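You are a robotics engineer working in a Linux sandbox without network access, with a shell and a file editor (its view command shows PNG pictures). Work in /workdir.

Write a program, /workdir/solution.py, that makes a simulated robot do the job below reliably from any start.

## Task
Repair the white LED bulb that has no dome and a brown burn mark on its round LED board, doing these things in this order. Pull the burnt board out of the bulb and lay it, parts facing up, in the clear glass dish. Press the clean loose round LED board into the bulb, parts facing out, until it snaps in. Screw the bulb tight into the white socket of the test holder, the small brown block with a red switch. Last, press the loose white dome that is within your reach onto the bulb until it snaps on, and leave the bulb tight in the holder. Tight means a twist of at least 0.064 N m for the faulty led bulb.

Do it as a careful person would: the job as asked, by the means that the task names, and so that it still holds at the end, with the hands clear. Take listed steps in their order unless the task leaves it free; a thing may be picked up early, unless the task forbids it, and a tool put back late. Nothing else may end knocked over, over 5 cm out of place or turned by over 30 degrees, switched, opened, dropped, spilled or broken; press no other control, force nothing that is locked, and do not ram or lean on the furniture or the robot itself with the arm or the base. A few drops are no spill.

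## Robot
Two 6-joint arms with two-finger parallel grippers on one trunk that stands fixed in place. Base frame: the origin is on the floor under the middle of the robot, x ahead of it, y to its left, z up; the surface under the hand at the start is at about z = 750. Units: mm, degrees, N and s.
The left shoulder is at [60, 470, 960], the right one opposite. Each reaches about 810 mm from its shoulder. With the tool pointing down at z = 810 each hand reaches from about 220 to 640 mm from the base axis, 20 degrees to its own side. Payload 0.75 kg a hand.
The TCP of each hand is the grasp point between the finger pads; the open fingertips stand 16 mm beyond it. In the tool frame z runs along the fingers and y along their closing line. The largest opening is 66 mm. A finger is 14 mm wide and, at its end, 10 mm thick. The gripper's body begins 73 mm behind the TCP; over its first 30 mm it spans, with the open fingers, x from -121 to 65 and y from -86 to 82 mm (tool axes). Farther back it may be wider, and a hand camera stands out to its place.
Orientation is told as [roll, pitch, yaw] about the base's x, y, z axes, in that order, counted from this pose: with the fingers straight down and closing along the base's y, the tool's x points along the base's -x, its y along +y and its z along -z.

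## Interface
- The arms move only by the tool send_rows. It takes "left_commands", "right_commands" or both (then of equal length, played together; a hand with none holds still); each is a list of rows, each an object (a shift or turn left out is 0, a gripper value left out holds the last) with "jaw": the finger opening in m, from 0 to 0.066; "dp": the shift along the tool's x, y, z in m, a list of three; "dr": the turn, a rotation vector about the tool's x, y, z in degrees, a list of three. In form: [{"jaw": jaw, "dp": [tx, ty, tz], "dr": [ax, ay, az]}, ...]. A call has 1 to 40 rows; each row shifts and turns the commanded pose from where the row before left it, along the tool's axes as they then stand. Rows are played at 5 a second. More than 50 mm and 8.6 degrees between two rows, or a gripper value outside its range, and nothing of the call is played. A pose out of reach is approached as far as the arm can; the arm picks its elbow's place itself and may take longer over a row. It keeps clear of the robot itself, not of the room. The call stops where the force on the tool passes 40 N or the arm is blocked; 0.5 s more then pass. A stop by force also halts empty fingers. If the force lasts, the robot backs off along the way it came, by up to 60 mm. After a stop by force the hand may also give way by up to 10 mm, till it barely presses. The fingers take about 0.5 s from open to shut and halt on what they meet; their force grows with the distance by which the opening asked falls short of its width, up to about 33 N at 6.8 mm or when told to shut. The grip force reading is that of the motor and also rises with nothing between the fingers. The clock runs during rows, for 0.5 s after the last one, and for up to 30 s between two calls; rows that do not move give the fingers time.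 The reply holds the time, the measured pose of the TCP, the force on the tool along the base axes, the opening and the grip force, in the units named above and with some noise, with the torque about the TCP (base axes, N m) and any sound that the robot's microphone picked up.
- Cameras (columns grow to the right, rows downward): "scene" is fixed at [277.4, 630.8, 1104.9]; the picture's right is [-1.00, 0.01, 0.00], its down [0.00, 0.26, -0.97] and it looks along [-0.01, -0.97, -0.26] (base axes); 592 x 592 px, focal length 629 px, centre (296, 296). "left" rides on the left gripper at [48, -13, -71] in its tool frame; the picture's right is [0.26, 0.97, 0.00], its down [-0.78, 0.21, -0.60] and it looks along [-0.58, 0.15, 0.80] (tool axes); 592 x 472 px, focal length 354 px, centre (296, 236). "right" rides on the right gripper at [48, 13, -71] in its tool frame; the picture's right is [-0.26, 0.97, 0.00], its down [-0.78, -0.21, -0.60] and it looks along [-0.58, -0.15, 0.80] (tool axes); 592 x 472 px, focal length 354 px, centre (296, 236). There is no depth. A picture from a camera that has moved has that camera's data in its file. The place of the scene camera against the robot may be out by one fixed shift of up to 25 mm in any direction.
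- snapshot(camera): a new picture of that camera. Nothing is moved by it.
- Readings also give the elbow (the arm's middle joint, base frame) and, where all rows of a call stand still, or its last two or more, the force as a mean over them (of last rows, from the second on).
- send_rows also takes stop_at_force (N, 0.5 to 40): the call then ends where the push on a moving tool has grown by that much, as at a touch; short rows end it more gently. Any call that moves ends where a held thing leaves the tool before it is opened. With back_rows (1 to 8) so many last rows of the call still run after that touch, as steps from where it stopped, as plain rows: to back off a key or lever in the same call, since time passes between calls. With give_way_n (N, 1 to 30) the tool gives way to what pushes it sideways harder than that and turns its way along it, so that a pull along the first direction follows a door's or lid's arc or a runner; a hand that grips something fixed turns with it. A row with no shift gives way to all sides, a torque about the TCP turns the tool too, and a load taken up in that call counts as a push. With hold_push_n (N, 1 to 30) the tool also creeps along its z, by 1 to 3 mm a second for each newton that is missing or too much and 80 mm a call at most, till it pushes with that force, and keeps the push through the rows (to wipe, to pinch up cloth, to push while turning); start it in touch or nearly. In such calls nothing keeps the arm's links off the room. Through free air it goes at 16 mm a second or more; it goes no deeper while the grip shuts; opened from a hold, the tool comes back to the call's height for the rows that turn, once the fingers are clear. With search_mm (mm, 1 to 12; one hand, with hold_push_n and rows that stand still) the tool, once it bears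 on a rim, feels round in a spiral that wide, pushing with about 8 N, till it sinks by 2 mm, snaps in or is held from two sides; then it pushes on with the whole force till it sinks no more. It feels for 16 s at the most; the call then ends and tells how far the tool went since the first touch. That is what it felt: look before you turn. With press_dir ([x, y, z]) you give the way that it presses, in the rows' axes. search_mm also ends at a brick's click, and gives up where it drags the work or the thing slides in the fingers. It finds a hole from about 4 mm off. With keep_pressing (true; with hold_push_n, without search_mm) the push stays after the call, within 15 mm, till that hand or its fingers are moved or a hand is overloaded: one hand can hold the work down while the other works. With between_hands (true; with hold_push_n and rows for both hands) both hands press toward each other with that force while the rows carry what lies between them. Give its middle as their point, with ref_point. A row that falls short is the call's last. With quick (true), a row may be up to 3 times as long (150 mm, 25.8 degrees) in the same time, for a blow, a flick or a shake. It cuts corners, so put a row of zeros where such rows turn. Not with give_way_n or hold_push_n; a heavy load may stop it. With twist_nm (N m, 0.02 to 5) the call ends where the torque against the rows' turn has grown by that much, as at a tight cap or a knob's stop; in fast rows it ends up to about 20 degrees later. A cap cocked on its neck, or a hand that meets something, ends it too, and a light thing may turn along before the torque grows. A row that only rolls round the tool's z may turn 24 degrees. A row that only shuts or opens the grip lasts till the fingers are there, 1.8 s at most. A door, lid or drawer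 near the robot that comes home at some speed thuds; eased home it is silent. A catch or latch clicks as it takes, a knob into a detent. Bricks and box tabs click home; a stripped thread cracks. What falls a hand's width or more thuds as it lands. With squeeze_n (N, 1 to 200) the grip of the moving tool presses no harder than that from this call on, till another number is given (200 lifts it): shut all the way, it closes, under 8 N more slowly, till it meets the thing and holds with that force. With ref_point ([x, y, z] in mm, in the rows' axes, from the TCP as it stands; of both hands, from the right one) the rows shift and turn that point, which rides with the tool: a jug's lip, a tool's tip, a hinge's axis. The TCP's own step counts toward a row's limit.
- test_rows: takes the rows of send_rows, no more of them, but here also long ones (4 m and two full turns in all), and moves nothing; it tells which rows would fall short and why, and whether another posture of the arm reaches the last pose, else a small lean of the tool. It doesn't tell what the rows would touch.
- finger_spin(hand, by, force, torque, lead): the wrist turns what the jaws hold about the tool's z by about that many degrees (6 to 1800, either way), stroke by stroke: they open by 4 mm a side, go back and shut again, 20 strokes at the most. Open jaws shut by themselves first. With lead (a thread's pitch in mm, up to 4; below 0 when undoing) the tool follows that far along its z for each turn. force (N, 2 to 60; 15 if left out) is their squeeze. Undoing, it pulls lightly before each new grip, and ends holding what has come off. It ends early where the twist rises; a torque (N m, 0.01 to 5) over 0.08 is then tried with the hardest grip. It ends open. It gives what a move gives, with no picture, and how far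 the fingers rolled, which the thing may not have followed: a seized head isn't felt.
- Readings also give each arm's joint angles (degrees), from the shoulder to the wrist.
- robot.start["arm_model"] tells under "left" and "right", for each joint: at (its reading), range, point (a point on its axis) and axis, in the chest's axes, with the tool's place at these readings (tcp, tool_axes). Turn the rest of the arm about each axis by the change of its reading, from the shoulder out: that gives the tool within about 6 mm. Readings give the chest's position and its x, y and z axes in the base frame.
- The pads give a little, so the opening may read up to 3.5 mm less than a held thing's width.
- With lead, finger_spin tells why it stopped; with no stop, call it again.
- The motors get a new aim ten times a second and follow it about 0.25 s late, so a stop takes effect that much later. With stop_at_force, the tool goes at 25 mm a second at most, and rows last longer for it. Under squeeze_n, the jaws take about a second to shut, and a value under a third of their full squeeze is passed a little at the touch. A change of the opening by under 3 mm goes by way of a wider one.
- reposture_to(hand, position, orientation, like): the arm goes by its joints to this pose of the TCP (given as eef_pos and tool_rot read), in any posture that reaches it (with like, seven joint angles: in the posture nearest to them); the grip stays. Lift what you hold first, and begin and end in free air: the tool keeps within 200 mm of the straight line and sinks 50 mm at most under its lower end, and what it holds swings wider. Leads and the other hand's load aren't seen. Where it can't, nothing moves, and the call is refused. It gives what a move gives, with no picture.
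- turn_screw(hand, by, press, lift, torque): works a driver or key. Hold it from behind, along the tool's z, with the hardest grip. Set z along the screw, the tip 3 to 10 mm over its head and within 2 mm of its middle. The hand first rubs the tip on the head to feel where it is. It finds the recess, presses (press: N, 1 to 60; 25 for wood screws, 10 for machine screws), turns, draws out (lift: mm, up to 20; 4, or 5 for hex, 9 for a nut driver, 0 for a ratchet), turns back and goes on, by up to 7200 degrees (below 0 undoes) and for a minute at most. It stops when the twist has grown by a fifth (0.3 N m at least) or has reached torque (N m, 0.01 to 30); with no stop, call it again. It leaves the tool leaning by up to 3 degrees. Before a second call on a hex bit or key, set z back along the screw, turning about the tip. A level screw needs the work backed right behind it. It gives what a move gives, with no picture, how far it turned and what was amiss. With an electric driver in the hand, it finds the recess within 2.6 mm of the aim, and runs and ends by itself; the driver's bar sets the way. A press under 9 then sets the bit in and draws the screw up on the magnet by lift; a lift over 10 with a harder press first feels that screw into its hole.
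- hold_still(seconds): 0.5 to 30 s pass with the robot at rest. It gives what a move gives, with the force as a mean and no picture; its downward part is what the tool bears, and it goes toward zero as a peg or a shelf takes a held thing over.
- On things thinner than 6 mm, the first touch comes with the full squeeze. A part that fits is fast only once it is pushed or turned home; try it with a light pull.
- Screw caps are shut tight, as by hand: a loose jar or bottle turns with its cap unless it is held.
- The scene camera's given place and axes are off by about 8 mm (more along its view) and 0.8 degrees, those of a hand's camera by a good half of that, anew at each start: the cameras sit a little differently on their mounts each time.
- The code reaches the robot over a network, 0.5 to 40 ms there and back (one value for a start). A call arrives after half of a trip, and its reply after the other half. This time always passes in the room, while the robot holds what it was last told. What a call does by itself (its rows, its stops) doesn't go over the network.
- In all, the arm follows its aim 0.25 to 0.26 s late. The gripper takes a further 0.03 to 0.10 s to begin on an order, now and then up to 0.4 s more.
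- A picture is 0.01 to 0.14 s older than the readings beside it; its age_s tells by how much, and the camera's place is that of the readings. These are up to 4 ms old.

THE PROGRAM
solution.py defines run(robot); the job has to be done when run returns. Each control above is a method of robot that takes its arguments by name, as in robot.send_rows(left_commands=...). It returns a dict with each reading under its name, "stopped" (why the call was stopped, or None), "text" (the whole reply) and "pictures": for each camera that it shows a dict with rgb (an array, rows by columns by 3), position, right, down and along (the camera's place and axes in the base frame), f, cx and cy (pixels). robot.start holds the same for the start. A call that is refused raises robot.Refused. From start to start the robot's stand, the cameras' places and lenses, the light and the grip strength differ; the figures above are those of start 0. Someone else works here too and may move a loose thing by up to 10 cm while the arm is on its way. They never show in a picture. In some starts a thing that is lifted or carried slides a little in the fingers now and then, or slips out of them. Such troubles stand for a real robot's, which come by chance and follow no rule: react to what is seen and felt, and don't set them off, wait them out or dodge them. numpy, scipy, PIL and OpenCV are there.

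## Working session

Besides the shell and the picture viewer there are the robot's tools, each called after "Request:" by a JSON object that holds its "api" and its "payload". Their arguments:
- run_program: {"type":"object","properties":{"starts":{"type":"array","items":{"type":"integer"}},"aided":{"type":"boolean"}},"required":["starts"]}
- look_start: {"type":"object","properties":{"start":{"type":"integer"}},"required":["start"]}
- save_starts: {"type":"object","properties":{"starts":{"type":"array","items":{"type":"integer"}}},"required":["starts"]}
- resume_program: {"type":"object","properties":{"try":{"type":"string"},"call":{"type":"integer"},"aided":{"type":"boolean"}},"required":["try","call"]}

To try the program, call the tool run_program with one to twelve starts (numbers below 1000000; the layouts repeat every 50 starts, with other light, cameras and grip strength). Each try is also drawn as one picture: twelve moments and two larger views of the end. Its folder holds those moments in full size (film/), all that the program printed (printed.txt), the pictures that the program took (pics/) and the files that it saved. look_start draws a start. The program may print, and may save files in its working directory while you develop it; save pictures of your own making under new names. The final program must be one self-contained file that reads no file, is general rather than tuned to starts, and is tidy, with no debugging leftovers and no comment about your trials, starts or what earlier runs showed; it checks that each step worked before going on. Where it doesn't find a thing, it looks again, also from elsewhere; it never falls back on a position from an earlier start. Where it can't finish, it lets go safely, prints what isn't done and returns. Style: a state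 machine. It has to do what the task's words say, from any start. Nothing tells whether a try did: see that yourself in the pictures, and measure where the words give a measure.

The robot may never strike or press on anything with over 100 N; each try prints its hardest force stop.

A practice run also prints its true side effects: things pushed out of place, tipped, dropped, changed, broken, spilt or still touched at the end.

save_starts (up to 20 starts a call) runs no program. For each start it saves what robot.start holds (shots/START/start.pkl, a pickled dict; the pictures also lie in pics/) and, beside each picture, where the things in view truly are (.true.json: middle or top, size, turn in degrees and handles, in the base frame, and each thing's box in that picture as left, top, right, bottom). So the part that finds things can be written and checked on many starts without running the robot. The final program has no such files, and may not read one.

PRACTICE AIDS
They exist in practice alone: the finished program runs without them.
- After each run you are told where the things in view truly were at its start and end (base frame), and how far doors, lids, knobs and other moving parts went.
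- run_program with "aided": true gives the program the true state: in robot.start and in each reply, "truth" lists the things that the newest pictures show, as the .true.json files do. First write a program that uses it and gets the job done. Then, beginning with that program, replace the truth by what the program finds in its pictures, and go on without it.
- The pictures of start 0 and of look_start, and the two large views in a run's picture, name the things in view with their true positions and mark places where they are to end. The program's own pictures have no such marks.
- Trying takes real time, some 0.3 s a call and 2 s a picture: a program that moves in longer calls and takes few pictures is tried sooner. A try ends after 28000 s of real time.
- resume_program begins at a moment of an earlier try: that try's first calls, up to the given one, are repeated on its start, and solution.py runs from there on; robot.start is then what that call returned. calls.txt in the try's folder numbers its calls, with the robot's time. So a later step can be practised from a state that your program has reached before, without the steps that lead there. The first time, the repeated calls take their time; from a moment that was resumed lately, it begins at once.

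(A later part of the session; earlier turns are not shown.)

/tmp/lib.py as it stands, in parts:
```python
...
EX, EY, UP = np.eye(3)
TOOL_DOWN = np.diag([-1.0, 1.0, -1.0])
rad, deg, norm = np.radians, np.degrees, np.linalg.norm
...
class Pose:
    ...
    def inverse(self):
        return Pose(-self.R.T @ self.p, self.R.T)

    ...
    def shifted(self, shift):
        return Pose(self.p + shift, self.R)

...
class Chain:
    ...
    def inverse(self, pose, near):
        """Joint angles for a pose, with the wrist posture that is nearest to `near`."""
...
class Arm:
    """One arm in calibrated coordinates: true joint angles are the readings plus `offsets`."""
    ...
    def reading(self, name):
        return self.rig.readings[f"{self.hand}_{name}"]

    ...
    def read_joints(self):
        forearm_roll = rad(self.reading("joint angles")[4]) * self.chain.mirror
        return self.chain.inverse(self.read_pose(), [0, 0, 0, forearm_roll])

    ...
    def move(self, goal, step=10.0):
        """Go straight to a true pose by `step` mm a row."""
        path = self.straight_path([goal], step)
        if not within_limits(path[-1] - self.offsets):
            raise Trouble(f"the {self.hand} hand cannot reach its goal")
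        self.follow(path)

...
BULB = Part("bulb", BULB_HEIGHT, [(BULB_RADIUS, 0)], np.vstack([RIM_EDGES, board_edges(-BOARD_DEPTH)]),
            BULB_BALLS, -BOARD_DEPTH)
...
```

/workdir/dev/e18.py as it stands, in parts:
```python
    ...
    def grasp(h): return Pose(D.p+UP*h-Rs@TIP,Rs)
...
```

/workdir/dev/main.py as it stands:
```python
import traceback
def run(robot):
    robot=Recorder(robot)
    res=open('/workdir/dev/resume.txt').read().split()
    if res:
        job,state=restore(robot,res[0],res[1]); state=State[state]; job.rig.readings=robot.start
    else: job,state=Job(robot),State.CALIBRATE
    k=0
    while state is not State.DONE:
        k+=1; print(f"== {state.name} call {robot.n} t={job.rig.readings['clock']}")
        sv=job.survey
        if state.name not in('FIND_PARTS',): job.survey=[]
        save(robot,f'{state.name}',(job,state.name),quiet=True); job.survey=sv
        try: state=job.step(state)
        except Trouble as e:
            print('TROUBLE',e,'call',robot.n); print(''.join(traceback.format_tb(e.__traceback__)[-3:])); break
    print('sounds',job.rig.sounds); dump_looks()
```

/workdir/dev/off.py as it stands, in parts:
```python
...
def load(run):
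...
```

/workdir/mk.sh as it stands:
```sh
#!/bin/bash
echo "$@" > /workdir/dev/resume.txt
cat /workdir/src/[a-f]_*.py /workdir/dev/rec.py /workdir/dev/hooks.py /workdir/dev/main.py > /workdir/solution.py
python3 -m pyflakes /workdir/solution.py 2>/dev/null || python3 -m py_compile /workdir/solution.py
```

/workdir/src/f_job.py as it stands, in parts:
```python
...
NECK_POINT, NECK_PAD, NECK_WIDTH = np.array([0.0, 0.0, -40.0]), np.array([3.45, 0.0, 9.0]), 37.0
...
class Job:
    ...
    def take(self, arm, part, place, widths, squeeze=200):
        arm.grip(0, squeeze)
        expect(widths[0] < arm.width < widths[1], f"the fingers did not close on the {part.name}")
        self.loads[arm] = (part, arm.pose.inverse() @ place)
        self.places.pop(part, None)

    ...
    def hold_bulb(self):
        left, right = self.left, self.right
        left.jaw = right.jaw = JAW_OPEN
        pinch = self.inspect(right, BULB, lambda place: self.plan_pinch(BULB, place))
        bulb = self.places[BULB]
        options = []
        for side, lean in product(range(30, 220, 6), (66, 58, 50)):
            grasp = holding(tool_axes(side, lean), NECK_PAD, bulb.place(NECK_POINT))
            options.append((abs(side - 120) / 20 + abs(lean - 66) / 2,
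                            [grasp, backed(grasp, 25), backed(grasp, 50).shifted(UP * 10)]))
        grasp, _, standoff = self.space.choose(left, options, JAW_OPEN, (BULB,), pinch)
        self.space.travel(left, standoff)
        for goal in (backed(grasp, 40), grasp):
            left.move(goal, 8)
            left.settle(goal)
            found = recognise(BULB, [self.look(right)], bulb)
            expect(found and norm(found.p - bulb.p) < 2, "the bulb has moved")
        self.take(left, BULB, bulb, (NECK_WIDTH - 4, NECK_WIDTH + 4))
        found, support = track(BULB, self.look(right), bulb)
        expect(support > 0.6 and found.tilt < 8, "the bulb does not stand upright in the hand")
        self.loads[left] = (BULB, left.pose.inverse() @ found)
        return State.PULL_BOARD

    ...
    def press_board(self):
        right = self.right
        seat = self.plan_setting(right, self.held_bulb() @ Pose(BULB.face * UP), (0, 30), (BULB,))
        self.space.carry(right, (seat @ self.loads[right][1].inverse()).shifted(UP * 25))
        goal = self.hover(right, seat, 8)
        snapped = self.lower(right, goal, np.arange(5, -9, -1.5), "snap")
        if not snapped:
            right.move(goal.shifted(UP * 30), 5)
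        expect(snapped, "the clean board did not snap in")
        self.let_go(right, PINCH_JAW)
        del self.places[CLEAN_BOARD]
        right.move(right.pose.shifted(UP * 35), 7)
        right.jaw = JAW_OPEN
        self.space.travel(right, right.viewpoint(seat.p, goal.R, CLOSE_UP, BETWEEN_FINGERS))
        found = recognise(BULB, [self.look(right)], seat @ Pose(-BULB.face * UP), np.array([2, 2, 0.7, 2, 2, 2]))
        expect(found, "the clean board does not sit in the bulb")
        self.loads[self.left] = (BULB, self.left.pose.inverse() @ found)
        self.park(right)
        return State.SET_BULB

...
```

View /workdir/v/m.png

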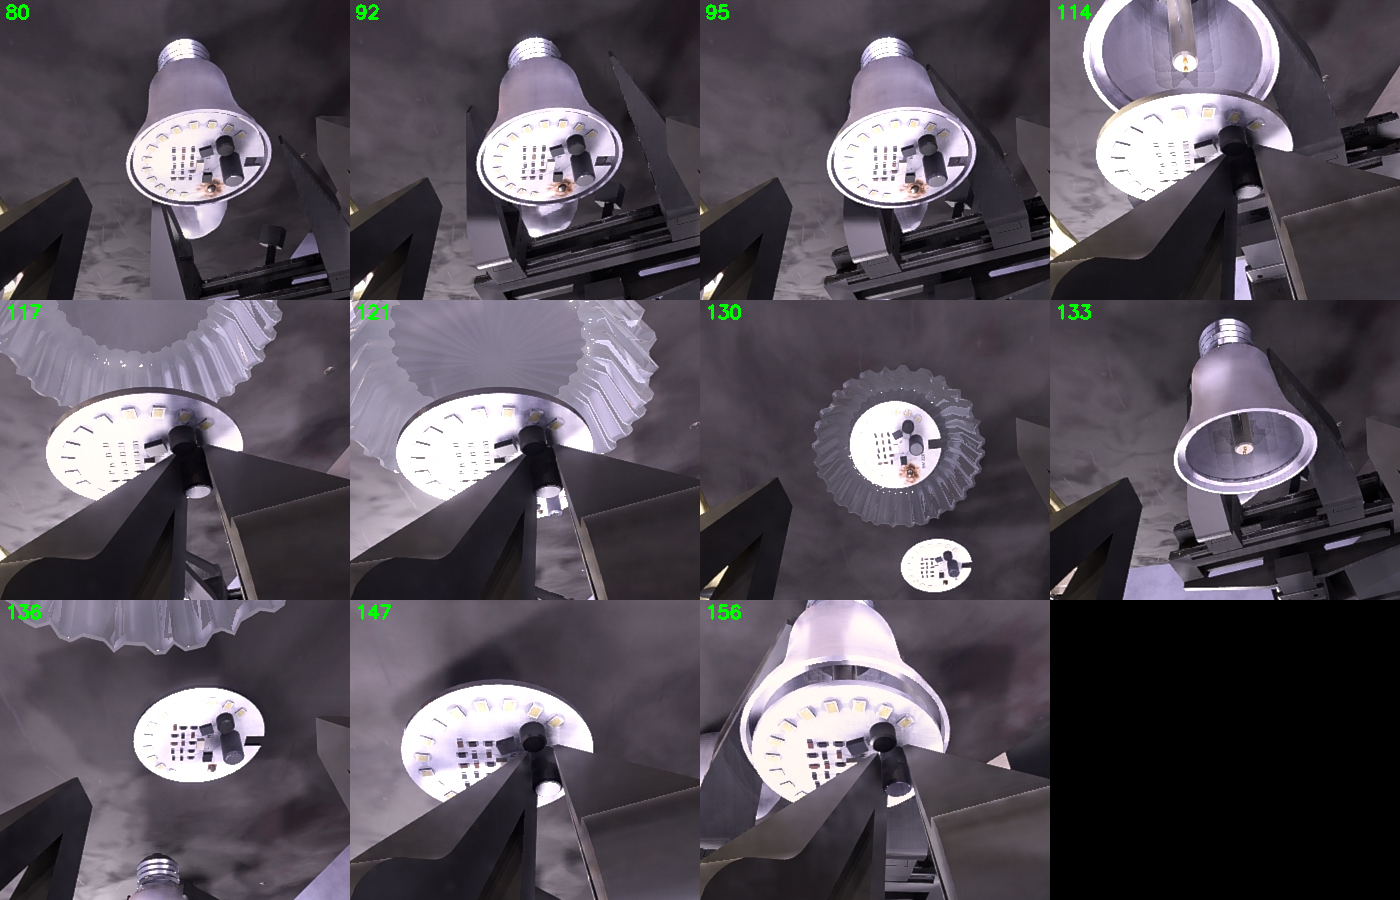

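```bash
cd /workdir && cat >> dev/hooks.py <<'EOF'
_moves=[]
_ac=Arm.call
def _call(s,control,**k):
    b=s.read_joints(); t=s.rig.readings['clock']
    try: _ac(s,control,**k)
    finally:
        if control=='reposture_to': c=Pose(np.array(k['position']),Rotation.from_euler('xyz',k['orientation'],degrees=True).as_matrix()@TOOL_DOWN)
        else: c=s.command
        a=s.read_joints(); _moves.append((s.rig.robot.n,s.hand,control,len(k.get(s.hand+'_commands',[])),b,s.chain.inverse(c,a),a,s.rig.readings['clock']-t,s.reading('ft_force'),s.reading('moment')))
Arm.call=_call
EOF
sed -i "s/; dump_looks()/; dump_looks(); pickle.dump(_moves,open('moves.pkl','wb'))/" dev/main.py
python3 - <<'EOF'
s=open('/workdir/src/f_job.py').read()
s=s.replace('''        self.take(left, BULB, bulb, (NECK_WIDTH - 4, NECK_WIDTH + 4))
''','''        self.take(left, BULB, bulb, (NECK_WIDTH - 4, NECK_WIDTH + 4))
        left.move(grasp.shifted(-UP * 4))
''')
s=s.replace('np.arange(5, -9, -1.5), "snap")','np.arange(5, -14, -1.5), "snap", 12)')
open('/workdir/src/f_job.py','w').write(s)
EOF
./mk.sh
```

```text
(no output)
```

Request:
{"api": "run_program", "payload": {"starts": [0,1,2,3,4,5], "aided": true}}

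```text
start 0: the program ran to its end; ended at 174 s after 180 calls; force stops 0; side effects: bulb is still touched; new board is still touched; picture: runs/029_start0/film.png
truly, at the start (base frame, mm): faulty led bulb middle [320.0, -50.0, 786.0], turned -90.0 degrees; faulty led board middle [320.0, -50.0, 827.0], turned -90.0 degrees; glass dish middle [320.0, -250.0, 763.0], turned -90.0 degrees; bulb test holder middle [497.0, 120.0, 775.0], turned -90.0 degrees; bulb diffuser middle [310.0, 70.0, 768.0], turned -90.0 degrees; black crocodile clip middle [473.0, -139.0, 754.0], turned 176.0 degrees; new led board middle [300.0, -150.0, 757.0], turned -90.0 degrees; green hook clip lead middle [571.0, -250.0, 752.0]; green hook clip middle [489.0, -95.0, 753.0], turned 99.0 degrees; yellow hook clip lead middle [575.0, -247.0, 752.0]; bulb test switch middle [496.0, 86.0, 778.0], turned to -12.0 degrees (shut -12.0, open 12.0); red hook clip middle [515.0, -104.0, 753.0], turned 103.0 degrees; yellow hook clip middle [501.0, -93.0, 753.0], turned 96.0 degrees; red hook clip lead middle [584.0, -249.0, 752.0]; black tester clip middle [546.0, -390.0, 755.0], turned -56.0 degrees; black crocodile clip lead middle [591.0, -233.0, 753.0]
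truly, at the end (base frame, mm): faulty led bulb middle [325.0, -49.0, 787.0], turned -89.0 degrees; faulty led board middle [322.0, -250.0, 761.0], turned -88.0 degrees; glass dish middle [320.0, -250.0, 763.0], turned -90.0 degrees; bulb test holder middle [497.0, 120.0, 775.0], turned -90.0 degrees; new led board middle [322.0, -50.0, 855.0], turned -90.0 degrees; bulb diffuser middle [310.0, 70.0, 768.0], turned -90.0 degrees; usb lead socket middle [527.0, -76.0, 754.0], turned 95.0 degrees; red hook clip middle [515.0, -104.0, 753.0], turned 103.0 degrees; bulb test switch middle [496.0, 86.0, 778.0], turned to -12.0 degrees (shut -12.0, open 12.0); red lead plug middle [537.0, -105.0, 754.0], turned 104.0 degrees; hot air hose middle [636.0, -91.0, 765.0]; hot air wand middle [574.0, 160.0, 780.0], turned 90.0 degrees; bulb test holder cord middle [491.0, 229.0, 767.0]; green hook clip lead middle [571.0, -250.0, 752.0]; yellow hook clip lead middle [575.0, -247.0, 752.0]; usb lead socket lead middle [598.0, -220.0, 752.0]
truly, parts that move: bulb test switch turns from -12 (shut) to 12 (open) degrees: -12 at the start, -12 to -12 on the way, -12 at the end
== CALIBRATE call 0 t=0.0
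== FIND_PARTS call 65 t=54.7
  choose right [281.8 -68.9 954.4] side 180 lean 0>-180 gap 106 term 8 pose 0 q [61. 33. 70.  0. 78. 61.]
  choose left [473.9 143.9 848.4] side 180 lean 20>180 gap 39 term 7 pose 0 q [-43.  44.  75.  18.  48. -54.]
== HOLD_BULB call 73 t=77.0
  choose right [326.9 -93.4 873.4] side -73 lean 26>-73 gap 64 term 7 pose 1 q [ 45.  32.  91.  31.  48. -81.]
  choose left [323.4 -48.  788.2] side 60 lean 66>60 gap 11 term 8 pose 1 q [-45.  68.  64.  99. -63. -53.]
== PULL_BOARD call 100 t=101.5
  choose right [329.6 -92.2 874.4] side -72 lean 26>-71 gap 20 term 2 pose 1 q [ 45.  33.  89.  31.  50. -82.]
  load [-0.2 -1.3 -0.2] [ 0.7  0.4 -0. ] w 6.8 sup 0.98
== LAY_BOARD call 115 t=114.8
  choose right [ 308.2 -259.8  773.4] side -72 lean 25>-71 gap 45 term 1 pose 0 q [  25.   32.  120.   48.   35. -125.]
  load [ 0.  -0.   0.1] [0.  0.1 0. ] w 6.8 sup 1.0
  lower False [ 1.  -0.4  1. ] cmd [ 0.7  1.5 -2. ] [-11.1, -4.9, 16.8]
  choose right [ 313.6 -290.4  874.5] side -80 lean 0>-180 gap 84 term 9 pose 0 q [ 35.  14. 114.   0.  52. -65.]
== PICK_CLEAN call 134 t=135.3
  choose right [331.5 -92.  874.3] side -72 lean 25>-70 gap 20 term 2 pose 1 q [ 45.  34.  89.  30.  51. -81.]
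  choose right [ 303.8 -193.4  804.3] side -75 lean 26>-75 gap 22 term 1 pose 1 q [  36.   30.  114.   45.   35. -107.]
  settle right 10 [-0.1  0.5  0.4] elbow 112
  load [1.4 0.2 0.6] [-0.2 -0.5 -0. ] w 7.3 sup 1.0
== PRESS_BOARD call 158 t=155.4
  choose right [312.5 -60.1 839.8] side -75 lean 26>-74 gap 22 term 2 pose 0 q [ 50.  38.  90.  33.  42. -79.]
  load [-0.  -0.1  0.1] [-0.   0.4 -0. ] w 7.3 sup 0.83
  lower False [3.7 4.5 0.8] cmd [ -3.6  -3.3 -10.4] [5.2, 5.7, 15.2]
TROUBLE the clean board did not snap in call 180
  File "solution.py", line 1437, in step
    return getattr(self, state.name.lower())()
           ~~~~~~~~~~~~~~~~~~~~~~~~~~~~~~~~~^^
  File "solution.py", line 1307, in press_board
    expect(snapped, "the clean board did not snap in")
    ~~~~~~^^^^^^^^^^^^^^^^^^^^^^^^^^^^^^^^^^^^^^^^^^^^
  File "solution.py", line 1045, in expect
    raise Trouble(complaint)

sounds ['heard: pop']

start 1: the program ran to its end; ended at 184 s after 193 calls; force stops 0; side effects: bulb is still touched; new board is still touched; picture: runs/029_start1/film.png
truly, at the start (base frame, mm): faulty led bulb middle [420.0, 0.0, 786.0], turned -90.0 degrees; faulty led board middle [420.0, 0.0, 827.0], turned -90.0 degrees; glass dish middle [420.0, -200.0, 763.0], turned -90.0 degrees; bulb test holder middle [597.0, 169.0, 775.0], turned -90.0 degrees; new led board middle [400.0, -100.0, 757.0], turned -90.0 degrees; bulb diffuser middle [410.0, 120.0, 768.0], turned -90.0 degrees; black crocodile clip middle [573.0, -89.0, 754.0], turned 176.0 degrees; green hook clip middle [589.0, -45.0, 753.0], turned 99.0 degrees; yellow hook clip middle [601.0, -43.0, 753.0], turned 96.0 degrees; bulb test switch middle [596.0, 136.0, 778.0], turned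 to -12.0 degrees (shut -12.0, open 12.0); red hook clip middle [615.0, -54.0, 753.0], turned 103.0 degrees
truly, at the end (base frame, mm): faulty led bulb middle [424.0, -1.0, 787.0], turned -88.0 degrees; faulty led board middle [420.0, -199.0, 761.0], turned -89.0 degrees; glass dish middle [419.0, -200.0, 763.0], turned -90.0 degrees; bulb test holder middle [597.0, 169.0, 775.0], turned -90.0 degrees; new led board middle [422.0, -1.0, 853.0], turned -78.0 degrees; bulb diffuser middle [410.0, 120.0, 768.0], turned -90.0 degrees; green hook clip middle [589.0, -45.0, 753.0], turned 99.0 degrees; black crocodile clip middle [573.0, -89.0, 754.0], turned 176.0 degrees; yellow hook clip middle [601.0, -43.0, 753.0], turned 96.0 degrees; usb lead socket middle [627.0, -26.0, 754.0], turned 95.0 degrees; red hook clip middle [615.0, -54.0, 753.0], turned 103.0 degrees; bulb test switch middle [596.0, 136.0, 778.0], turned to -12.0 degrees (shut -12.0, open 12.0); red lead plug middle [637.0, -55.0, 754.0], turned 104.0 degrees; hot air wand middle [674.0, 210.0, 780.0], turned 90.0 degrees; hot air hose middle [736.0, -41.0, 765.0]; bulb test holder cord middle [591.0, 279.0, 767.0]
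truly, parts that move: bulb test switch turns from -12 (shut) to 12 (open) degrees: -12 at the start, -12 to -12 on the way, -12 at the end
== CALIBRATE call 0 t=0.0
== FIND_PARTS call 65 t=54.4
  choose left [559.6 203.3 858.3] side 180 lean 20>180 gap 47 term 7 pose 0 q [-32.  49.  64.  13.  51. -39.]
== HOLD_BULB call 69 t=72.1
  choose right [428.7 -34.7 879.1] side -72 lean 26>-72 gap 64 term 7 pose 1 q [ 42.  53.  54.  26.  64. -76.]
  choose left [412.7  10.6 789.3] side 114 lean 66>114 gap 10 term 2 pose 0 q [-46.  56.  94.  29. -38. -16.]
== PULL_BOARD call 96 t=95.6
  choose right [436.8 -39.3 872.9] side -72 lean 33>-66 gap 26 term 2 pose 1 q [ 38.  55.  53.  35.  67. -84.]
  load [ 0.6 -1.6  0.5] [ 0.1  0.2 -0. ] w 7.1 sup 0.94
== LAY_BOARD call 111 t=109.0
  choose right [ 405.6 -203.1  773.9] side -70 lean 34>-71 gap 49 term 9 pose 0 q [  23.   47.   93.   47.   49. -122.]
  settle right 11 [0.2 0.2 0.2] elbow 93
  load [-0.   0.1 -0.1] [ 0.2  0.1 -0. ] w 6.7 sup 1.0
  lower False [1.  0.9 0.5] cmd [1.8 1.3 0.6] [-9.3, -5.0, 9.6]
  choose right [ 429.6 -227.4  880.3] side -60 lean 0>-180 gap 88 term 10 pose 0 q [ 33.  34.  82.   0.  64. -87.]
== PICK_CLEAN call 137 t=133.8
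  choose right [438.9 -40.  872.8] side -72 lean 33>-66 gap 26 term 2 pose 1 q [ 38.  56.  52.  35.  68. -83.]
  choose right [ 409.1 -134.8  809.8] side -72 lean 26>-72 gap 26 term 9 pose 0 q [ 34.  45.  83.  34.  49. -96.]
  load [-0.6  1.  -0. ] [-0.2  0.3  0. ] w 7.0 sup 1.0
== PRESS_BOARD call 154 t=149.2
  choose right [411.3  -5.1 841.7] side -63 lean 26>-57 gap 14 term 2 pose 0 q [ 44.  62.  44.  27.  71. -81.]
  load [ 0.2 -0.1 -0.8] [ 1.7 -0.9 -0. ] w 7.0 sup 0.67
  load [-0.2  0.7  0.6] [-0.7  0.9 -0. ] w 7.0 sup 0.73
  settle right 12 [0.4 0.5 0.4] elbow 42
  load [ 0.3 -0.1 -0.7] [ 2.3 -0.3 -0. ] w 7.1 sup 0.61
  lower False [ 2.   3.5 -0.3] cmd [-2.7 -1.3 -6.8] [12.8, 10.9, 15.5]
TROUBLE the clean board did not snap in call 193
  File "solution.py", line 1437, in step
    return getattr(self, state.name.lower())()
           ~~~~~~~~~~~~~~~~~~~~~~~~~~~~~~~~~^^
  File "solution.py", line 1307, in press_board
    expect(snapped, "the clean board did not snap in")
    ~~~~~~^^^^^^^^^^^^^^^^^^^^^^^^^^^^^^^^^^^^^^^^^^^^
  File "solution.py", line 1045, in expect
    raise Trouble(complaint)

sounds ['heard: pop']

start 2: the program ran to its end; ended at 280 s after 266 calls; force stops 0; side effects: none; picture: runs/029_start2/film.png
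truly, at the start (base frame, mm): faulty led bulb middle [320.0, 0.0, 786.0], turned -90.0 degrees; faulty led board middle [320.0, 0.0, 827.0], turned -90.0 degrees; glass dish middle [320.0, -200.0, 763.0], turned -90.0 degrees; bulb test holder middle [497.0, 169.0, 775.0], turned -90.0 degrees; bulb diffuser middle [310.0, 120.0, 768.0], turned -90.0 degrees; bulb test switch middle [496.0, 136.0, 778.0], turned to -12.0 degrees (shut -12.0, open 12.0); bulb test holder cord middle [491.0, 279.0, 767.0]; hot air wand middle [574.0, 210.0, 780.0], turned 90.0 degrees; bulb test holder plug middle [515.0, 352.0, 781.0], turned 0.0 degrees; new led board middle [300.0, -100.0, 757.0], turned -90.0 degrees; usb lead socket middle [527.0, -26.0, 754.0], turned 95.0 degrees; green hook clip middle [489.0, -45.0, 753.0], turned 99.0 degrees; yellow hook clip middle [501.0, -43.0, 753.0], turned 96.0 degrees; red hook clip middle [515.0, -54.0, 753.0], turned 103.0 degrees; red lead plug middle [537.0, -55.0, 754.0], turned 104.0 degrees; black crocodile clip middle [473.0, -89.0, 754.0], turned 176.0 degrees
truly, at the end (base frame, mm): faulty led bulb middle [497.0, 200.0, 813.0], turned 174.0 degrees; faulty led board middle [321.0, -200.0, 761.0], turned -90.0 degrees; glass dish middle [320.0, -200.0, 763.0], turned -90.0 degrees; bulb test holder middle [497.0, 169.0, 775.0], turned -90.0 degrees; new led board middle [497.0, 200.0, 853.0], turned 175.0 degrees; bulb test switch middle [496.0, 136.0, 778.0], turned to -12.0 degrees (shut -12.0, open 12.0); hot air wand middle [574.0, 210.0, 780.0], turned 90.0 degrees; bulb test holder cord middle [491.0, 279.0, 767.0]; bulb diffuser middle [310.0, 120.0, 768.0], turned -90.0 degrees; usb lead socket middle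 [527.0, -26.0, 754.0], turned 95.0 degrees; yellow hook clip middle [501.0, -43.0, 753.0], turned 96.0 degrees; green hook clip middle [489.0, -45.0, 753.0], turned 99.0 degrees; red lead plug middle [537.0, -55.0, 754.0], turned 104.0 degrees; red hook clip middle [515.0, -54.0, 753.0], turned 103.0 degrees; hot air hose middle [636.0, -41.0, 765.0]; black crocodile clip middle [473.0, -89.0, 754.0], turned 176.0 degrees
truly, parts that move: bulb test switch turns from -12 (shut) to 12 (open) degrees: -12 at the start, -12 to -12 on the way, -12 at the end; white cupboard door turns from 0 (shut) to 100 (open) degrees: 0 at the start, 0 to 0 on the way, 0 at the end
]
  choose left [326.4   5.1 790.1] side 54 lean 66>54 gap 13 term 3 pose 0 q [-40.  66.  69. 105. -70. -48.]
== PULL_BOARD call 95 t=94.9
  choose right [337.9 -50.5 872.1] side -73 lean 34>-72 gap 26 term 2 pose 2 q [ 45.  38.  84.  42.  49. -88.]
  load [ 0.7 -0.3  0.2] [ 0.5 -0.2  0. ] w 6.8 sup 0.86
== LAY_BOARD call 106 t=105.2
  choose right [ 310.4 -209.1  774.3] side -72 lean 34>-72 gap 48 term 9 pose 0 q [  29.   37.  115.   61.   39. -131.]
  load [-0.  -0.1 -0.1] [-0.1  0.2 -0. ] w 7.1 sup 1.0
  lower False [0.2 0.3 0.5] cmd [3.1 2.1 0.3] [-10.2, -4.5, 8.7]
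  choose right [ 321.2 -239.5  880.9] side -80 lean 0>-180 gap 89 term 10 pose 0 q [ 41.  19. 105.   0.  56. -59.]
== PICK_CLEAN call 124 t=125.0
  choose right [336.6 -43.6 878.7] side -73 lean 26>-71 gap 19 term 2 pose 2 q [ 48.  39.  78.  29.  53. -75.]
  choose right [ 313.7 -143.3  809. ] side -73 lean 26>-73 gap 24 term 9 pose 0 q [ 41.  34. 104.  41.  38. -98.]
  load [0.9 1.5 0.2] [ 0.3  0.  -0. ] w 7.0 sup 1.0
== PRESS_BOARD call 138 t=137.3
  choose right [312.8  -8.3 841.8] side -73 lean 26>-72 gap 22 term 2 pose 0 q [ 54.  45.  77.  29.  47. -72.]
  load [ 0.1  0.2 -0.1] [0.3 0.1 0. ] w 7.0 sup 0.81
  lower True [0.7 0.2 0.4] cmd [1.7 3.7 5.5] [-10.3, -14.7, 2.6]
== SET_BULB call 158 t=157.2
  choose left [496.7 202.5 822.2] side 132 lean 66>134 gap 29 term 5 pose 0 q [-24.  45. 111.  30. -44. -12.]
  lower False [  0.   -0.5 -19.1] cmd [ 5.2 -1.7  1.4] [-23.5, 14.1, 17.4]
== SCREW_BULB call 177 t=178.5
  choose left [501.2 197.1 854.7] side 120 lean 0>-180 gap 10 term 4 pose 1 q [-32.  50.  59.   0.  70.  28.]
stroke: the bulb turned 127 degrees, twist 0.00 N m
stroke: the bulb turned 128 degrees, twist 0.00 N m
stroke: the bulb turned 128 degrees, twist 0.00 N m
stroke: the bulb turned 128 degrees, twist 0.00 N m
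stroke: the bulb turned 27 degrees, twist -0.12 N m
stroke: the bulb turned -0 degrees, twist -0.15 N m
stroke: the bulb turned 1 degrees, twist -0.11 N m
stroke: the bulb turned -3 degrees, twist -0.13 N m
stroke: the bulb turned -0 degrees, twist -0.13 N m
TROUBLE the bulb does not come tight call 266
  File "solution.py", line 1532, in run
    try: state=job.step(state)
               ~~~~~~~~^^^^^^^
  File "solution.py", line 1437, in step
    return getattr(self, state.name.lower())()
           ~~~~~~~~~~~~~~~~~~~~~~~~~~~~~~~~~^^
  File "solution.py", line 1386, in screw_bulb
    raise Trouble("the bulb does not come tight")

sounds ['heard: pop', 'heard: snap']

start 3: the program ran to its end; ended at 164 s after 168 calls; force stops 0; side effects: bulb is still touched; new board is still touched; picture: runs/029_start3/film.png
truly, at the start (base frame, mm): faulty led bulb middle [420.0, 50.0, 786.0], turned -90.0 degrees; faulty led board middle [420.0, 50.0, 827.0], turned -90.0 degrees; glass dish middle [420.0, -150.0, 763.0], turned -90.0 degrees; bulb test holder middle [597.0, 220.0, 775.0], turned -90.0 degrees; new led board middle [400.0, -50.0, 757.0], turned -90.0 degrees; black crocodile clip middle [573.0, -39.0, 754.0], turned 176.0 degrees; green hook clip middle [589.0, 5.0, 753.0], turned 99.0 degrees; yellow hook clip middle [601.0, 7.0, 753.0], turned 96.0 degrees; red hook clip middle [615.0, -4.0, 753.0], turned 103.0 degrees; red lead plug middle [637.0, -5.0, 754.0], turned 104.0 degrees; usb lead socket middle [627.0, 24.0, 754.0], turned 95.0 degrees; green hook clip lead middle [671.0, -150.0, 752.0]; bulb diffuser middle [410.0, 170.0, 768.0], turned -90.0 degrees; yellow hook clip lead middle [675.0, -147.0, 752.0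]; red hook clip lead middle [684.0, -149.0, 752.0]; black tester clip middle [646.0, -290.0, 755.0], turned -56.0 degrees
truly, at the end (base frame, mm): faulty led bulb middle [422.0, 47.0, 787.0], turned -89.0 degrees; faulty led board middle [421.0, -147.0, 761.0], turned -89.0 degrees; glass dish middle [420.0, -150.0, 763.0], turned -90.0 degrees; bulb test holder middle [597.0, 220.0, 775.0], turned -90.0 degrees; new led board middle [424.0, 50.0, 861.0], turned -89.0 degrees; bulb diffuser middle [410.0, 170.0, 768.0], turned -90.0 degrees; black crocodile clip middle [573.0, -39.0, 754.0], turned 176.0 degrees; green hook clip middle [589.0, 5.0, 753.0], turned 99.0 degrees; yellow hook clip middle [601.0, 7.0, 753.0], turned 96.0 degrees; red hook clip middle [615.0, -4.0, 753.0], turned 103.0 degrees; usb lead socket middle [627.0, 24.0, 754.0], turned 95.0 degrees; bulb test switch middle [596.0, 186.0, 778.0], turned to -12.0 degrees (shut -12.0, open 12.0); red lead plug middle [637.0, -5.0, 754.0], turned 104.0 degrees; hot air hose middle [736.0, 9.0, 765.0]; hot air wand middle [674.0, 260.0, 780.0], turned 90.0 degrees; green hook clip lead middle [671.0, -150.0, 752.0]
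truly, parts that move: bulb test switch turns from -12 (shut) to 12 (open) degrees: -12 at the start, -12 to -12 on the way, -12 at the end; tweezer leaf turns from 0 (shut) to 4 (open) degrees: -0 at the start, -0 to -0 on the way, -0 at the end
== CALIBRATE call 0 t=0.0
== FIND_PARTS call 65 t=54.7
  choose left [576.1 235.7 854. ] side 180 lean 20>180 gap 44 term 7 pose 0 q [-28.  49.  65.  12.  49. -34.]
== HOLD_BULB call 69 t=74.5
  choose right [433.3   0.1 878.9] side -86 lean 26>-86 gap 65 term 7 pose 1 q [ 45.  55.  50.  23.  59. -58.]
  choose left [421.3  47.4 787.9] side 114 lean 66>114 gap 10 term 2 pose 0 q [-42.  55.  99.  34. -42. -16.]
== PULL_BOARD call 89 t=92.5
  choose right [443.7  -6.7 872.7] side -72 lean 34>-73 gap 26 term 2 pose 1 q [ 41.  58.  48.  35.  64. -80.]
  load [ 0.2 -2.   0.6] [ 0.5 -0.1 -0.2] w 6.9 sup 0.88
== LAY_BOARD call 103 t=105.0
  choose right [ 410.7 -164.6  771.8] side -72 lean 34>-72 gap 47 term 9 pose 0 q [  27.   49.   88.   48.   48. -115.]
  load [ 0.   0.2 -0.2] [ 0.1 -0.   0.7] w 7.0 sup 0.98
  lower False [0.4 1.7 0.5] cmd [5.5 0.2 1.4] [-13.6, -5.9, 9.7]
  choose right [ 426.  -192.7  880.4] side -80 lean 0>-180 gap 90 term 10 pose 0 q [ 37.  37.  77.   0.  66. -63.]
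== PICK_CLEAN call 121 t=123.2
  choose right [444.2  -8.8 872.9] side -72 lean 34>-73 gap 26 term 2 pose 1 q [ 40.  58.  48.  35.  63. -80.]
  choose right [419.5 -97.5 808.8] side -73 lean 26>-73 gap 28 term 9 pose 0 q [ 37.  50.  75.  32.  51. -89.]
  load [ 0.  -0.3  0.1] [ 0.4  0.3 -0. ] w 7.1 sup 1.0
== PRESS_BOARD call 141 t=140.6
  choose right [413.8  31.9 839.4] side -73 lean 26>-75 gap 11 term 2 pose 0 q [ 48.  63.  42.  24.  62. -68.]
  settle right 11 [-0.  -0.2  0.5] elbow 42
  load [0.1 0.1 0. ] [ 0.2 -0.1 -0. ] w 7.1 sup 0.9
  lower False [3.3 3.6 2.5] cmd [-0.2  1.7 -0.2] [-4.4, -6.9, 7.6]
TROUBLE the clean board did not snap in call 168
  File "solution.py", line 1437, in step
    return getattr(self, state.name.lower())()
           ~~~~~~~~~~~~~~~~~~~~~~~~~~~~~~~~~^^
  File "solution.py", line 1307, in press_board
    expect(snapped, "the clean board did not snap in")
    ~~~~~~^^^^^^^^^^^^^^^^^^^^^^^^^^^^^^^^^^^^^^^^^^^^
  File "solution.py", line 1045, in expect
    raise Trouble(complaint)

sounds ['heard: pop']

start 4: the program ran to its end; ended at 162 s after 161 calls; force stops 0; side effects: bulb is still touched; new board is still touched; picture: runs/029_start4/film.png
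truly, at the start (base frame, mm): faulty led bulb middle [370.0, 50.0, 786.0], turned -90.0 degrees; faulty led board middle [370.0, 50.0, 827.0], turned -90.0 degrees; glass dish middle [370.0, -150.0, 763.0], turned -90.0 degrees; bulb test holder middle [547.0, 220.0, 775.0], turned -90.0 degrees; new led board middle [350.0, -50.0, 757.0], turned -90.0 degrees; bulb diffuser middle [360.0, 170.0, 768.0], turned -90.0 degrees; black crocodile clip middle [523.0, -39.0, 754.0], turned 176.0 degrees; green hook clip middle [539.0, 5.0, 753.0], turned 99.0 degrees; yellow hook clip middle [551.0, 7.0, 753.0], turned 96.0 degrees; red hook clip middle [565.0, -4.0, 753.0], turned 103.0 degrees; red lead plug middle [587.0, -5.0, 754.0], turned 104.0 degrees; usb lead socket middle [577.0, 24.0, 754.0], turned 95.0 degrees; bulb test switch middle [546.0, 186.0, 778.0], turned to -12.0 degrees (shut -12.0, open 12.0); green hook clip lead middle [621.0, -150.0, 752.0]; yellow hook clip lead middle [625.0, -147.0, 752.0]; red hook clip lead middle [634.0, -149.0, 752.0]
truly, at the end (base frame, mm): faulty led bulb middle [373.0, 47.0, 787.0], turned -89.0 degrees; faulty led board middle [371.0, -149.0, 761.0], turned -85.0 degrees; glass dish middle [370.0, -150.0, 763.0], turned -90.0 degrees; bulb test holder middle [547.0, 220.0, 775.0], turned -90.0 degrees; new led board middle [371.0, 49.0, 859.0], turned -90.0 degrees; bulb diffuser middle [360.0, 170.0, 768.0], turned -90.0 degrees; green hook clip middle [539.0, 5.0, 753.0], turned 99.0 degrees; black crocodile clip middle [523.0, -39.0, 754.0], turned 176.0 degrees; yellow hook clip middle [551.0, 7.0, 753.0], turned 96.0 degrees; usb lead socket middle [577.0, 24.0, 754.0], turned 95.0 degrees; red hook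 clip middle [565.0, -4.0, 753.0], turned 103.0 degrees; bulb test switch middle [546.0, 186.0, 778.0], turned to -12.0 degrees (shut -12.0, open 12.0); red lead plug middle [587.0, -5.0, 754.0], turned 104.0 degrees; hot air hose middle [686.0, 9.0, 765.0]; hot air wand middle [624.0, 260.0, 780.0], turned 90.0 degrees; green hook clip lead middle [621.0, -150.0, 752.0]
truly, parts that move: bulb test switch turns from -12 (shut) to 12 (open) degrees: -12 at the start, -12 to -12 on the way, -12 at the end
== CALIBRATE call 0 t=0.0
== FIND_PARTS call 65 t=54.8
  choose left [524.4 245.2 855.3] side 180 lean 20>180 gap 43 term 5 pose 0 q [-30.  40.  80.  14.  43. -39.]
== HOLD_BULB call 69 t=74.7
  choose right [378.8  20.6 875.7] side -73 lean 26>-73 gap 64 term 7 pose 1 q [ 50.  54.  53.  25.  61. -68.]
  choose left [377.7  54.8 787.3] side 54 lean 66>54 gap 13 term 3 pose 0 q [-32.  68.  65. 110. -76. -48.]
== PULL_BOARD call 91 t=94.9
  choose right [382.1  14.8 871.2] side -71 lean 33>-72 gap 26 term 2 pose 2 q [ 47.  52.  59.  35.  56. -78.]
  load [ 0.4 -1.3  0.3] [-0.1 -0.2 -0.2] w 6.9 sup 0.81
== LAY_BOARD call 106 t=108.0
  choose right [ 362.5 -158.4  773.7] side -72 lean 34>-71 gap 49 term 8 pose 0 q [  31.   45.   98.   53.   43. -120.]
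  load [-0.2  0.3 -0.1] [-0.1  0.7 -1.5] w 6.8 sup 0.94
  lower False [0.8 1.4 0.4] cmd [ 0.2 -1.1 -2.2] [-1.4, -0.8, 10.3]
  choose right [ 376.9 -174.8  871.5] side -60 lean 0>-180 gap 81 term 10 pose 0 q [ 43.  34.  85.   0.  61. -77.]
== PICK_CLEAN call 126 t=129.8
  choose right [383.3  13.4 871.2] side -71 lean 33>-72 gap 26 term 2 pose 2 q [ 47.  52.  59.  35.  57. -78.]
  choose right [358.4 -78.7 806.6] side -73 lean 26>-73 gap 29 term 9 pose 1 q [ 43.  45.  85.  35.  44. -88.]
  load [-0.1  0.3 -0.2] [-0.1  0.3 -0. ] w 7.0 sup 1.0
== PRESS_BOARD call 140 t=142.6
  choose right [364.2  40.5 839.5] side -72 lean 25>-73 gap 21 term 2 pose 0 q [ 53.  58.  52.  24.  57. -66.]
  load [ 0.1  0.  -0.1] [-0.3 -0.1 -0. ] w 7.0 sup 0.93
  lower False [2.3 3.4 2.1] cmd [-1.   0.  -0.1] [8.5, 10.6, 10.2]
TROUBLE the clean board did not snap in call 161
  File "solution.py", line 1437, in step
    return getattr(self, state.name.lower())()
           ~~~~~~~~~~~~~~~~~~~~~~~~~~~~~~~~~^^
  File "solution.py", line 1307, in press_board
    expect(snapped, "the clean board did not snap in")
    ~~~~~~^^^^^^^^^^^^^^^^^^^^^^^^^^^^^^^^^^^^^^^^^^^^
  File "solution.py", line 1045, in expect
    raise Trouble(complaint)

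sounds ['heard: pop']

start 5: the program ran to its end; ended at 153 s after 152 calls; force stops 0; side effects: bulb is still touched; new board is still touched; picture: runs/029_start5/film.png
truly, at the start (base frame, mm): faulty led bulb middle [370.0, 0.0, 786.0], turned -90.0 degrees; faulty led board middle [370.0, 0.0, 827.0], turned -90.0 degrees; glass dish middle [370.0, -200.0, 763.0], turned -90.0 degrees; bulb test holder middle [547.0, 170.0, 775.0], turned -90.0 degrees; new led board middle [350.0, -100.0, 757.0], turned -90.0 degrees; black crocodile clip middle [523.0, -89.0, 754.0], turned 176.0 degrees; bulb diffuser middle [360.0, 120.0, 768.0], turned -90.0 degrees; green hook clip middle [539.0, -45.0, 753.0], turned 99.0 degrees; yellow hook clip middle [551.0, -43.0, 753.0], turned 96.0 degrees; red hook clip middle [565.0, -54.0, 753.0], turned 103.0 degrees; red lead plug middle [587.0, -55.0, 754.0], turned 104.0 degrees; green hook clip lead middle [621.0, -200.0, 752.0]; yellow hook clip lead middle [625.0, -197.0, 752.0]; usb lead socket middle [577.0, -26.0, 754.0], turned 95.0 degrees; red hook clip lead middle [634.0, -199.0, 752.0]; black crocodile clip lead middle [641.0, -183.0, 753.0]
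truly, at the end (base frame, mm): faulty led bulb middle [371.0, -4.0, 787.0], turned -86.0 degrees; faulty led board middle [371.0, -199.0, 761.0], turned -85.0 degrees; glass dish middle [370.0, -200.0, 763.0], turned -90.0 degrees; bulb test holder middle [547.0, 170.0, 775.0], turned -90.0 degrees; new led board middle [370.0, -2.0, 854.0], turned -54.0 degrees; bulb diffuser middle [360.0, 120.0, 768.0], turned -90.0 degrees; black crocodile clip middle [523.0, -89.0, 754.0], turned 176.0 degrees; green hook clip middle [539.0, -45.0, 753.0], turned 99.0 degrees; yellow hook clip middle [551.0, -43.0, 753.0], turned 96.0 degrees; red hook clip middle [565.0, -54.0, 753.0], turned 103.0 degrees; usb lead socket middle [577.0, -26.0, 754.0], turned 95.0 degrees; bulb test switch middle [546.0, 136.0, 778.0], turned to -12.0 degrees (shut -12.0, open 12.0); red lead plug middle [587.0, -55.0, 754.0], turned 104.0 degrees; hot air hose middle [686.0, -41.0, 765.0]; hot air wand middle [624.0, 210.0, 780.0], turned 90.0 degrees; bulb test holder cord middle [541.0, 279.0, 767.0]
truly, parts that move: bulb test switch turns from -12 (shut) to 12 (open) degrees: -12 at the start, -12 to -12 on the way, -12 at the end
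== CALIBRATE call 0 t=0.0
== FIND_PARTS call 65 t=54.9
  choose left [520.3 206.1 856.5] side 180 lean 20>180 gap 37 term 5 pose 0 q [-34.  43.  75.  15.  46. -43.]
== HOLD_BULB call 69 t=72.7
  choose right [372.  -33.9 874.5] side -72 lean 26>-72 gap 64 term 7 pose 1 q [ 46.  45.  69.  28.  56. -76.]
  choose left [360.3  10.4 788.9] side 114 lean 66>114 gap 10 term 2 pose 0 q [-52.  53. 102.  19. -42.  -8.]
== PULL_BOARD call 89 t=90.9
  choose right [377.7 -37.  872.6] side -69 lean 29>-65 gap 20 term 2 pose 1 q [ 44.  47.  67.  31.  60. -82.]
  load [-0.  -1.9  0.9] [-0.4 -0.  -0. ] w 6.8 sup 1.0
== LAY_BOARD call 100 t=103.0
  choose right [ 354.  -201.4  772.8] side -68 lean 26>-68 gap 50 term 8 pose 0 q [  30.   40.  103.   42.   41. -116.]
  load [ 0. -0.  0.] [ 0.1 -0.  -0. ] w 6.8 sup 1.0
  lower False [1.3 0.6 0.8] cmd [-0.6  1.4 -0.6] [-1.1, -2.1, 9.8]
  choose right [ 373.1 -230.   874.5] side -60 lean 0>-180 gap 84 term 10 pose 0 q [ 37.  27.  95.   0.  58. -83.]
== PICK_CLEAN call 119 t=122.8
  choose right [377.6 -38.6 872.7] side -69 lean 28>-66 gap 20 term 2 pose 1 q [ 44.  47.  67.  31.  60. -82.]
  choose right [ 352.1 -134.2  804.6] side -72 lean 26>-72 gap 25 term 9 pose 0 q [ 38.  40.  95.  38.  42. -98.]
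  load [0.  0.1 0.2] [-0.1  0.1  0. ] w 6.9 sup 1.0
== PRESS_BOARD call 133 t=135.5
  choose right [358.8 -11.7 840.2] side -42 lean 28>-41 gap 22 term 2 pose 0 q [  47.   59.   52.   29.   73. -101.]
  load [ 0.1 -0.2 -0.3] [ 2.1 -0.5 -0. ] w 6.9 sup 0.84
  lower False [1.7 3.5 0.6] cmd [-0.5 -2.2 -7.3] [3.3, 2.6, 12.5]
TROUBLE the clean board did not snap in call 152
  File "solution.py", line 1437, in step
    return getattr(self, state.name.lower())()
           ~~~~~~~~~~~~~~~~~~~~~~~~~~~~~~~~~^^
  File "solution.py", line 1307, in press_board
    expect(snapped, "the clean board did not snap in")
    ~~~~~~^^^^^^^^^^^^^^^^^^^^^^^^^^^^^^^^^^^^^^^^^^^^
  File "solution.py", line 1045, in expect
    raise Trouble(complaint)

sounds ['heard: pop']
```

```bash
cd /workdir && cat > t.py <<'EOF'
exec(open('dev/off.py').read())
import pickle
M={s:pickle.load(open(f'runs/029_start{s}/moves.pkl','rb')) for s in range(6)}
for s in (0,3):
  print('start',s)
  for m in M[s]:
    n,h,c,rows,b,cmd,a,dt,F,Mo=m
    if h=='right' and n>(158 if s==0 else 141): print(n,rows,'went',deg(a-b).round(2),'err',deg(cmd-a).round(2))
EOF
python3 t.py
```

```text
start 0
159 11 went [  7.53   4.5  -23.19 -13.75  11.71  24.96] err [ 0.02 -0.78 -0.78  0.18  0.08 -0.04]
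160 2 went [ 0.07  2.48  0.17  1.73 -2.21 -2.12] err [ 0.1  -0.38  0.18  0.04 -0.12 -0.02]
161 1 went [ 0.07  0.04 -0.01 -0.44  0.01  0.2 ] err [-0.02 -2.52  0.19  0.16  0.23 -0.02]
162 1 went [-0.03 -0.27 -0.01 -0.36  0.58  0.34] err [-0.22 -2.77  0.29  0.47 -0.14 -0.32]
163 1 went [ 0.02 -0.5   0.37  0.68 -0.79 -0.53] err [-0.16 -2.42  0.01  0.27  0.06 -0.15]
164 1 went [-0.04  0.01  0.04 -0.34  0.23  0.03] err [-0.21 -0.18 -0.85  0.04  0.43  0.18]
165 1 went [-0.05  0.34 -0.71 -0.38  0.78  0.73] err [-0.05 -0.28 -0.45  0.37 -0.25 -0.31]
166 1 went [ 0.03 -0.02  0.01 -0.04 -0.11  0.07] err [-0.09 -0.25 -0.46  0.42 -0.14 -0.38]
168 1 went [ 0.    0.27  0.52  0.66 -1.51 -1.14] err [ 0.23 -0.37  0.27  0.29 -0.21  0.  ]
169 1 went [ 0.02  0.01  0.03 -0.01 -0.14  0.01] err [ 0.21 -0.6   0.3   0.11 -0.21  0.01]
170 1 went [ 0.06  0.23 -0.07 -0.02 -0.04  0.01] err [ 0.15 -0.28  0.43  0.43 -0.41 -0.39]
171 1 went [ 0.01  0.    0.02  0.01 -0.02 -0.01] err [ 0.14 -0.11  0.47  0.72 -0.58 -0.56]
172 1 went [ 0.01  0.02 -0.02  0.   -0.01  0.  ] err [ 0.13  0.04  0.54  0.86 -0.76 -0.75]
173 1 went [ 0.    0.04  0.13  0.35 -0.38 -0.32] err [ 0.13  0.17  0.47  0.65 -0.57 -0.62]
174 1 went [ 0.01  0.05 -0.02  0.14 -0.14 -0.11] err [ 0.12  0.29  0.54  0.66 -0.61 -0.7 ]
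175 1 went [-0.02  0.07 -0.01  0.18 -0.11 -0.27] err [ 0.15  0.4   0.59  0.62 -0.69 -0.62]
176 1 went [ 0.02  0.02  0.06  0.16 -0.24 -0.22] err [ 0.13  0.56  0.58  0.6  -0.63 -0.6 ]
177 1 went [-0.01  0.1   0.03  0.23 -0.17 -0.32] err [ 0.14  0.63  0.6   0.52 -0.65 -0.47]
178 1 went [ 0.02 -0.02  0.25  0.52 -0.66 -0.64] err [ 0.12  0.83  0.4   0.14 -0.18 -0.02]
179 1 went [-0.02  0.01  0.14  0.39 -0.3  -0.45] err [ 0.14  0.99  0.3  -0.41  0.12  0.44]
180 6 went [ 0.05 -3.47 -1.   -4.02  5.33  4.96] err [-0.01 -2.23 -1.12 -0.08  0.33  0.5 ]
start 3
142 11 went [  5.86  10.2  -33.28  -8.63  17.02  18.67] err [ 0.04 -0.18 -1.83 -0.04  0.68  0.37]
143 3 went [ 0.23  2.35  0.    0.1  -1.56 -0.51] err [-0.04 -0.38 -0.93  0.22 -0.06 -0.26]
144 1 went [-0.03 -0.01 -0.65 -0.03  0.38  0.01] err [-0.26 -2.32 -0.28  0.18 -0.08 -0.08]
145 1 went [-0.04  0.07  1.    0.04 -0.67 -0.08] err [-0.14 -2.12 -0.4  -0.01  0.12  0.09]
146 1 went [ 0.05 -0.02 -0.61 -0.57  0.46  0.59] err [-0.05 -2.6  -0.82  0.36  0.32 -0.32]
147 1 went [-0.01 -0.06 -0.38  0.64  0.44 -0.64] err [-0.22 -2.63 -0.34  0.27 -0.16 -0.13]
148 1 went [-0.09 -0.01  0.41 -0.11 -0.55 -0.02] err [-0.1  -2.08  0.01 -0.1  -0.15  0.23]
149 1 went [-0.03 -0.09  0.17 -0.11  0.16  0.26] err [ 0.15 -1.89 -0.85 -0.07  0.13  0.22]
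150 1 went [ 0.14  0.1  -0.24 -0.1  -0.26  0.06] err [ 0.11 -0.52 -0.83  0.04  0.15  0.04]
151 1 went [ 0.01 -0.02  0.35  0.2   0.21 -0.22] err [-0.18 -2.18 -0.71  0.16  0.32  0.15]
152 1 went [-0.11  0.01  0.04  0.06  0.05 -0.06] err [-0.12 -1.71 -1.41 -0.3   0.23  0.5 ]
153 1 went [ 0.15 -0.04 -0.04 -0.44 -0.06  0.73] err [ 0.06 -1.87 -1.74 -0.06  0.09 -0.01]
154 1 went [-0.09 -0.03 -0.08  0.39 -0.29 -0.66] err [-0.2  -0.95 -1.99  0.02  0.64  0.15]
155 1 went [-0.02 -0.04 -0.67  0.04  0.33 -0.08] err [-0.19 -0.91 -1.32 -0.02  0.31  0.22]
157 1 went [ 0.05  0.   -0.15 -0.57  0.03  0.11] err [-0.01 -0.01 -0.83  0.13  0.43  0.42]
158 1 went [-0.03  0.24  0.06  0.07 -0.03  0.33] err [-0.12 -0.14 -0.8   0.42  0.   -0.02]
159 1 went [-0.    0.23 -0.08  0.13  0.06 -0.12] err [-0.02 -0.26 -0.63  0.33 -0.23 -0.17]
160 1 went [ 0.03  0.07  0.02  0.08 -0.22 -0.05] err [-0.04 -0.22 -0.57  0.3  -0.19 -0.21]
161 1 went [-0.02  0.14 -0.02  0.04 -0.1  -0.09] err [-0.1  -0.25 -0.47  0.3  -0.27 -0.21]
162 1 went [ 0.01  0.22 -0.03  0.09 -0.08 -0.11] err [-0.04 -0.36 -0.35  0.25 -0.36 -0.18]
163 1 went [ 0.05 -0.01  0.01 -0.12 -0.25  0.01] err [-0.11 -0.25 -0.28  0.41 -0.28 -0.28]
164 1 went [-0.09  0.04  0.08  0.28 -0.1  -0.35] err [-0.16 -0.18 -0.29  0.17 -0.36 -0.02]
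165 1 went [ 0.01  0.12 -0.19 -0.01 -0.16  0.04] err [ 0.1  -0.18 -0.02  0.22 -0.37 -0.15]
166 1 went [-0.02  0.08 -0.08  0.11 -0.03 -0.07] err [ 0.09 -0.14  0.13  0.15 -0.51 -0.16]
167 1 went [ 0.04 -0.02  0.04 -0.05 -0.13  0.05] err [ 0.11 -0.01  0.16  0.24 -0.55 -0.3 ]
168 6 went [-0.08 -2.26 -1.95 -0.97  3.78  1.57] err [ 0.04 -2.54 -1.2  -0.17  0.91  0.74]
```

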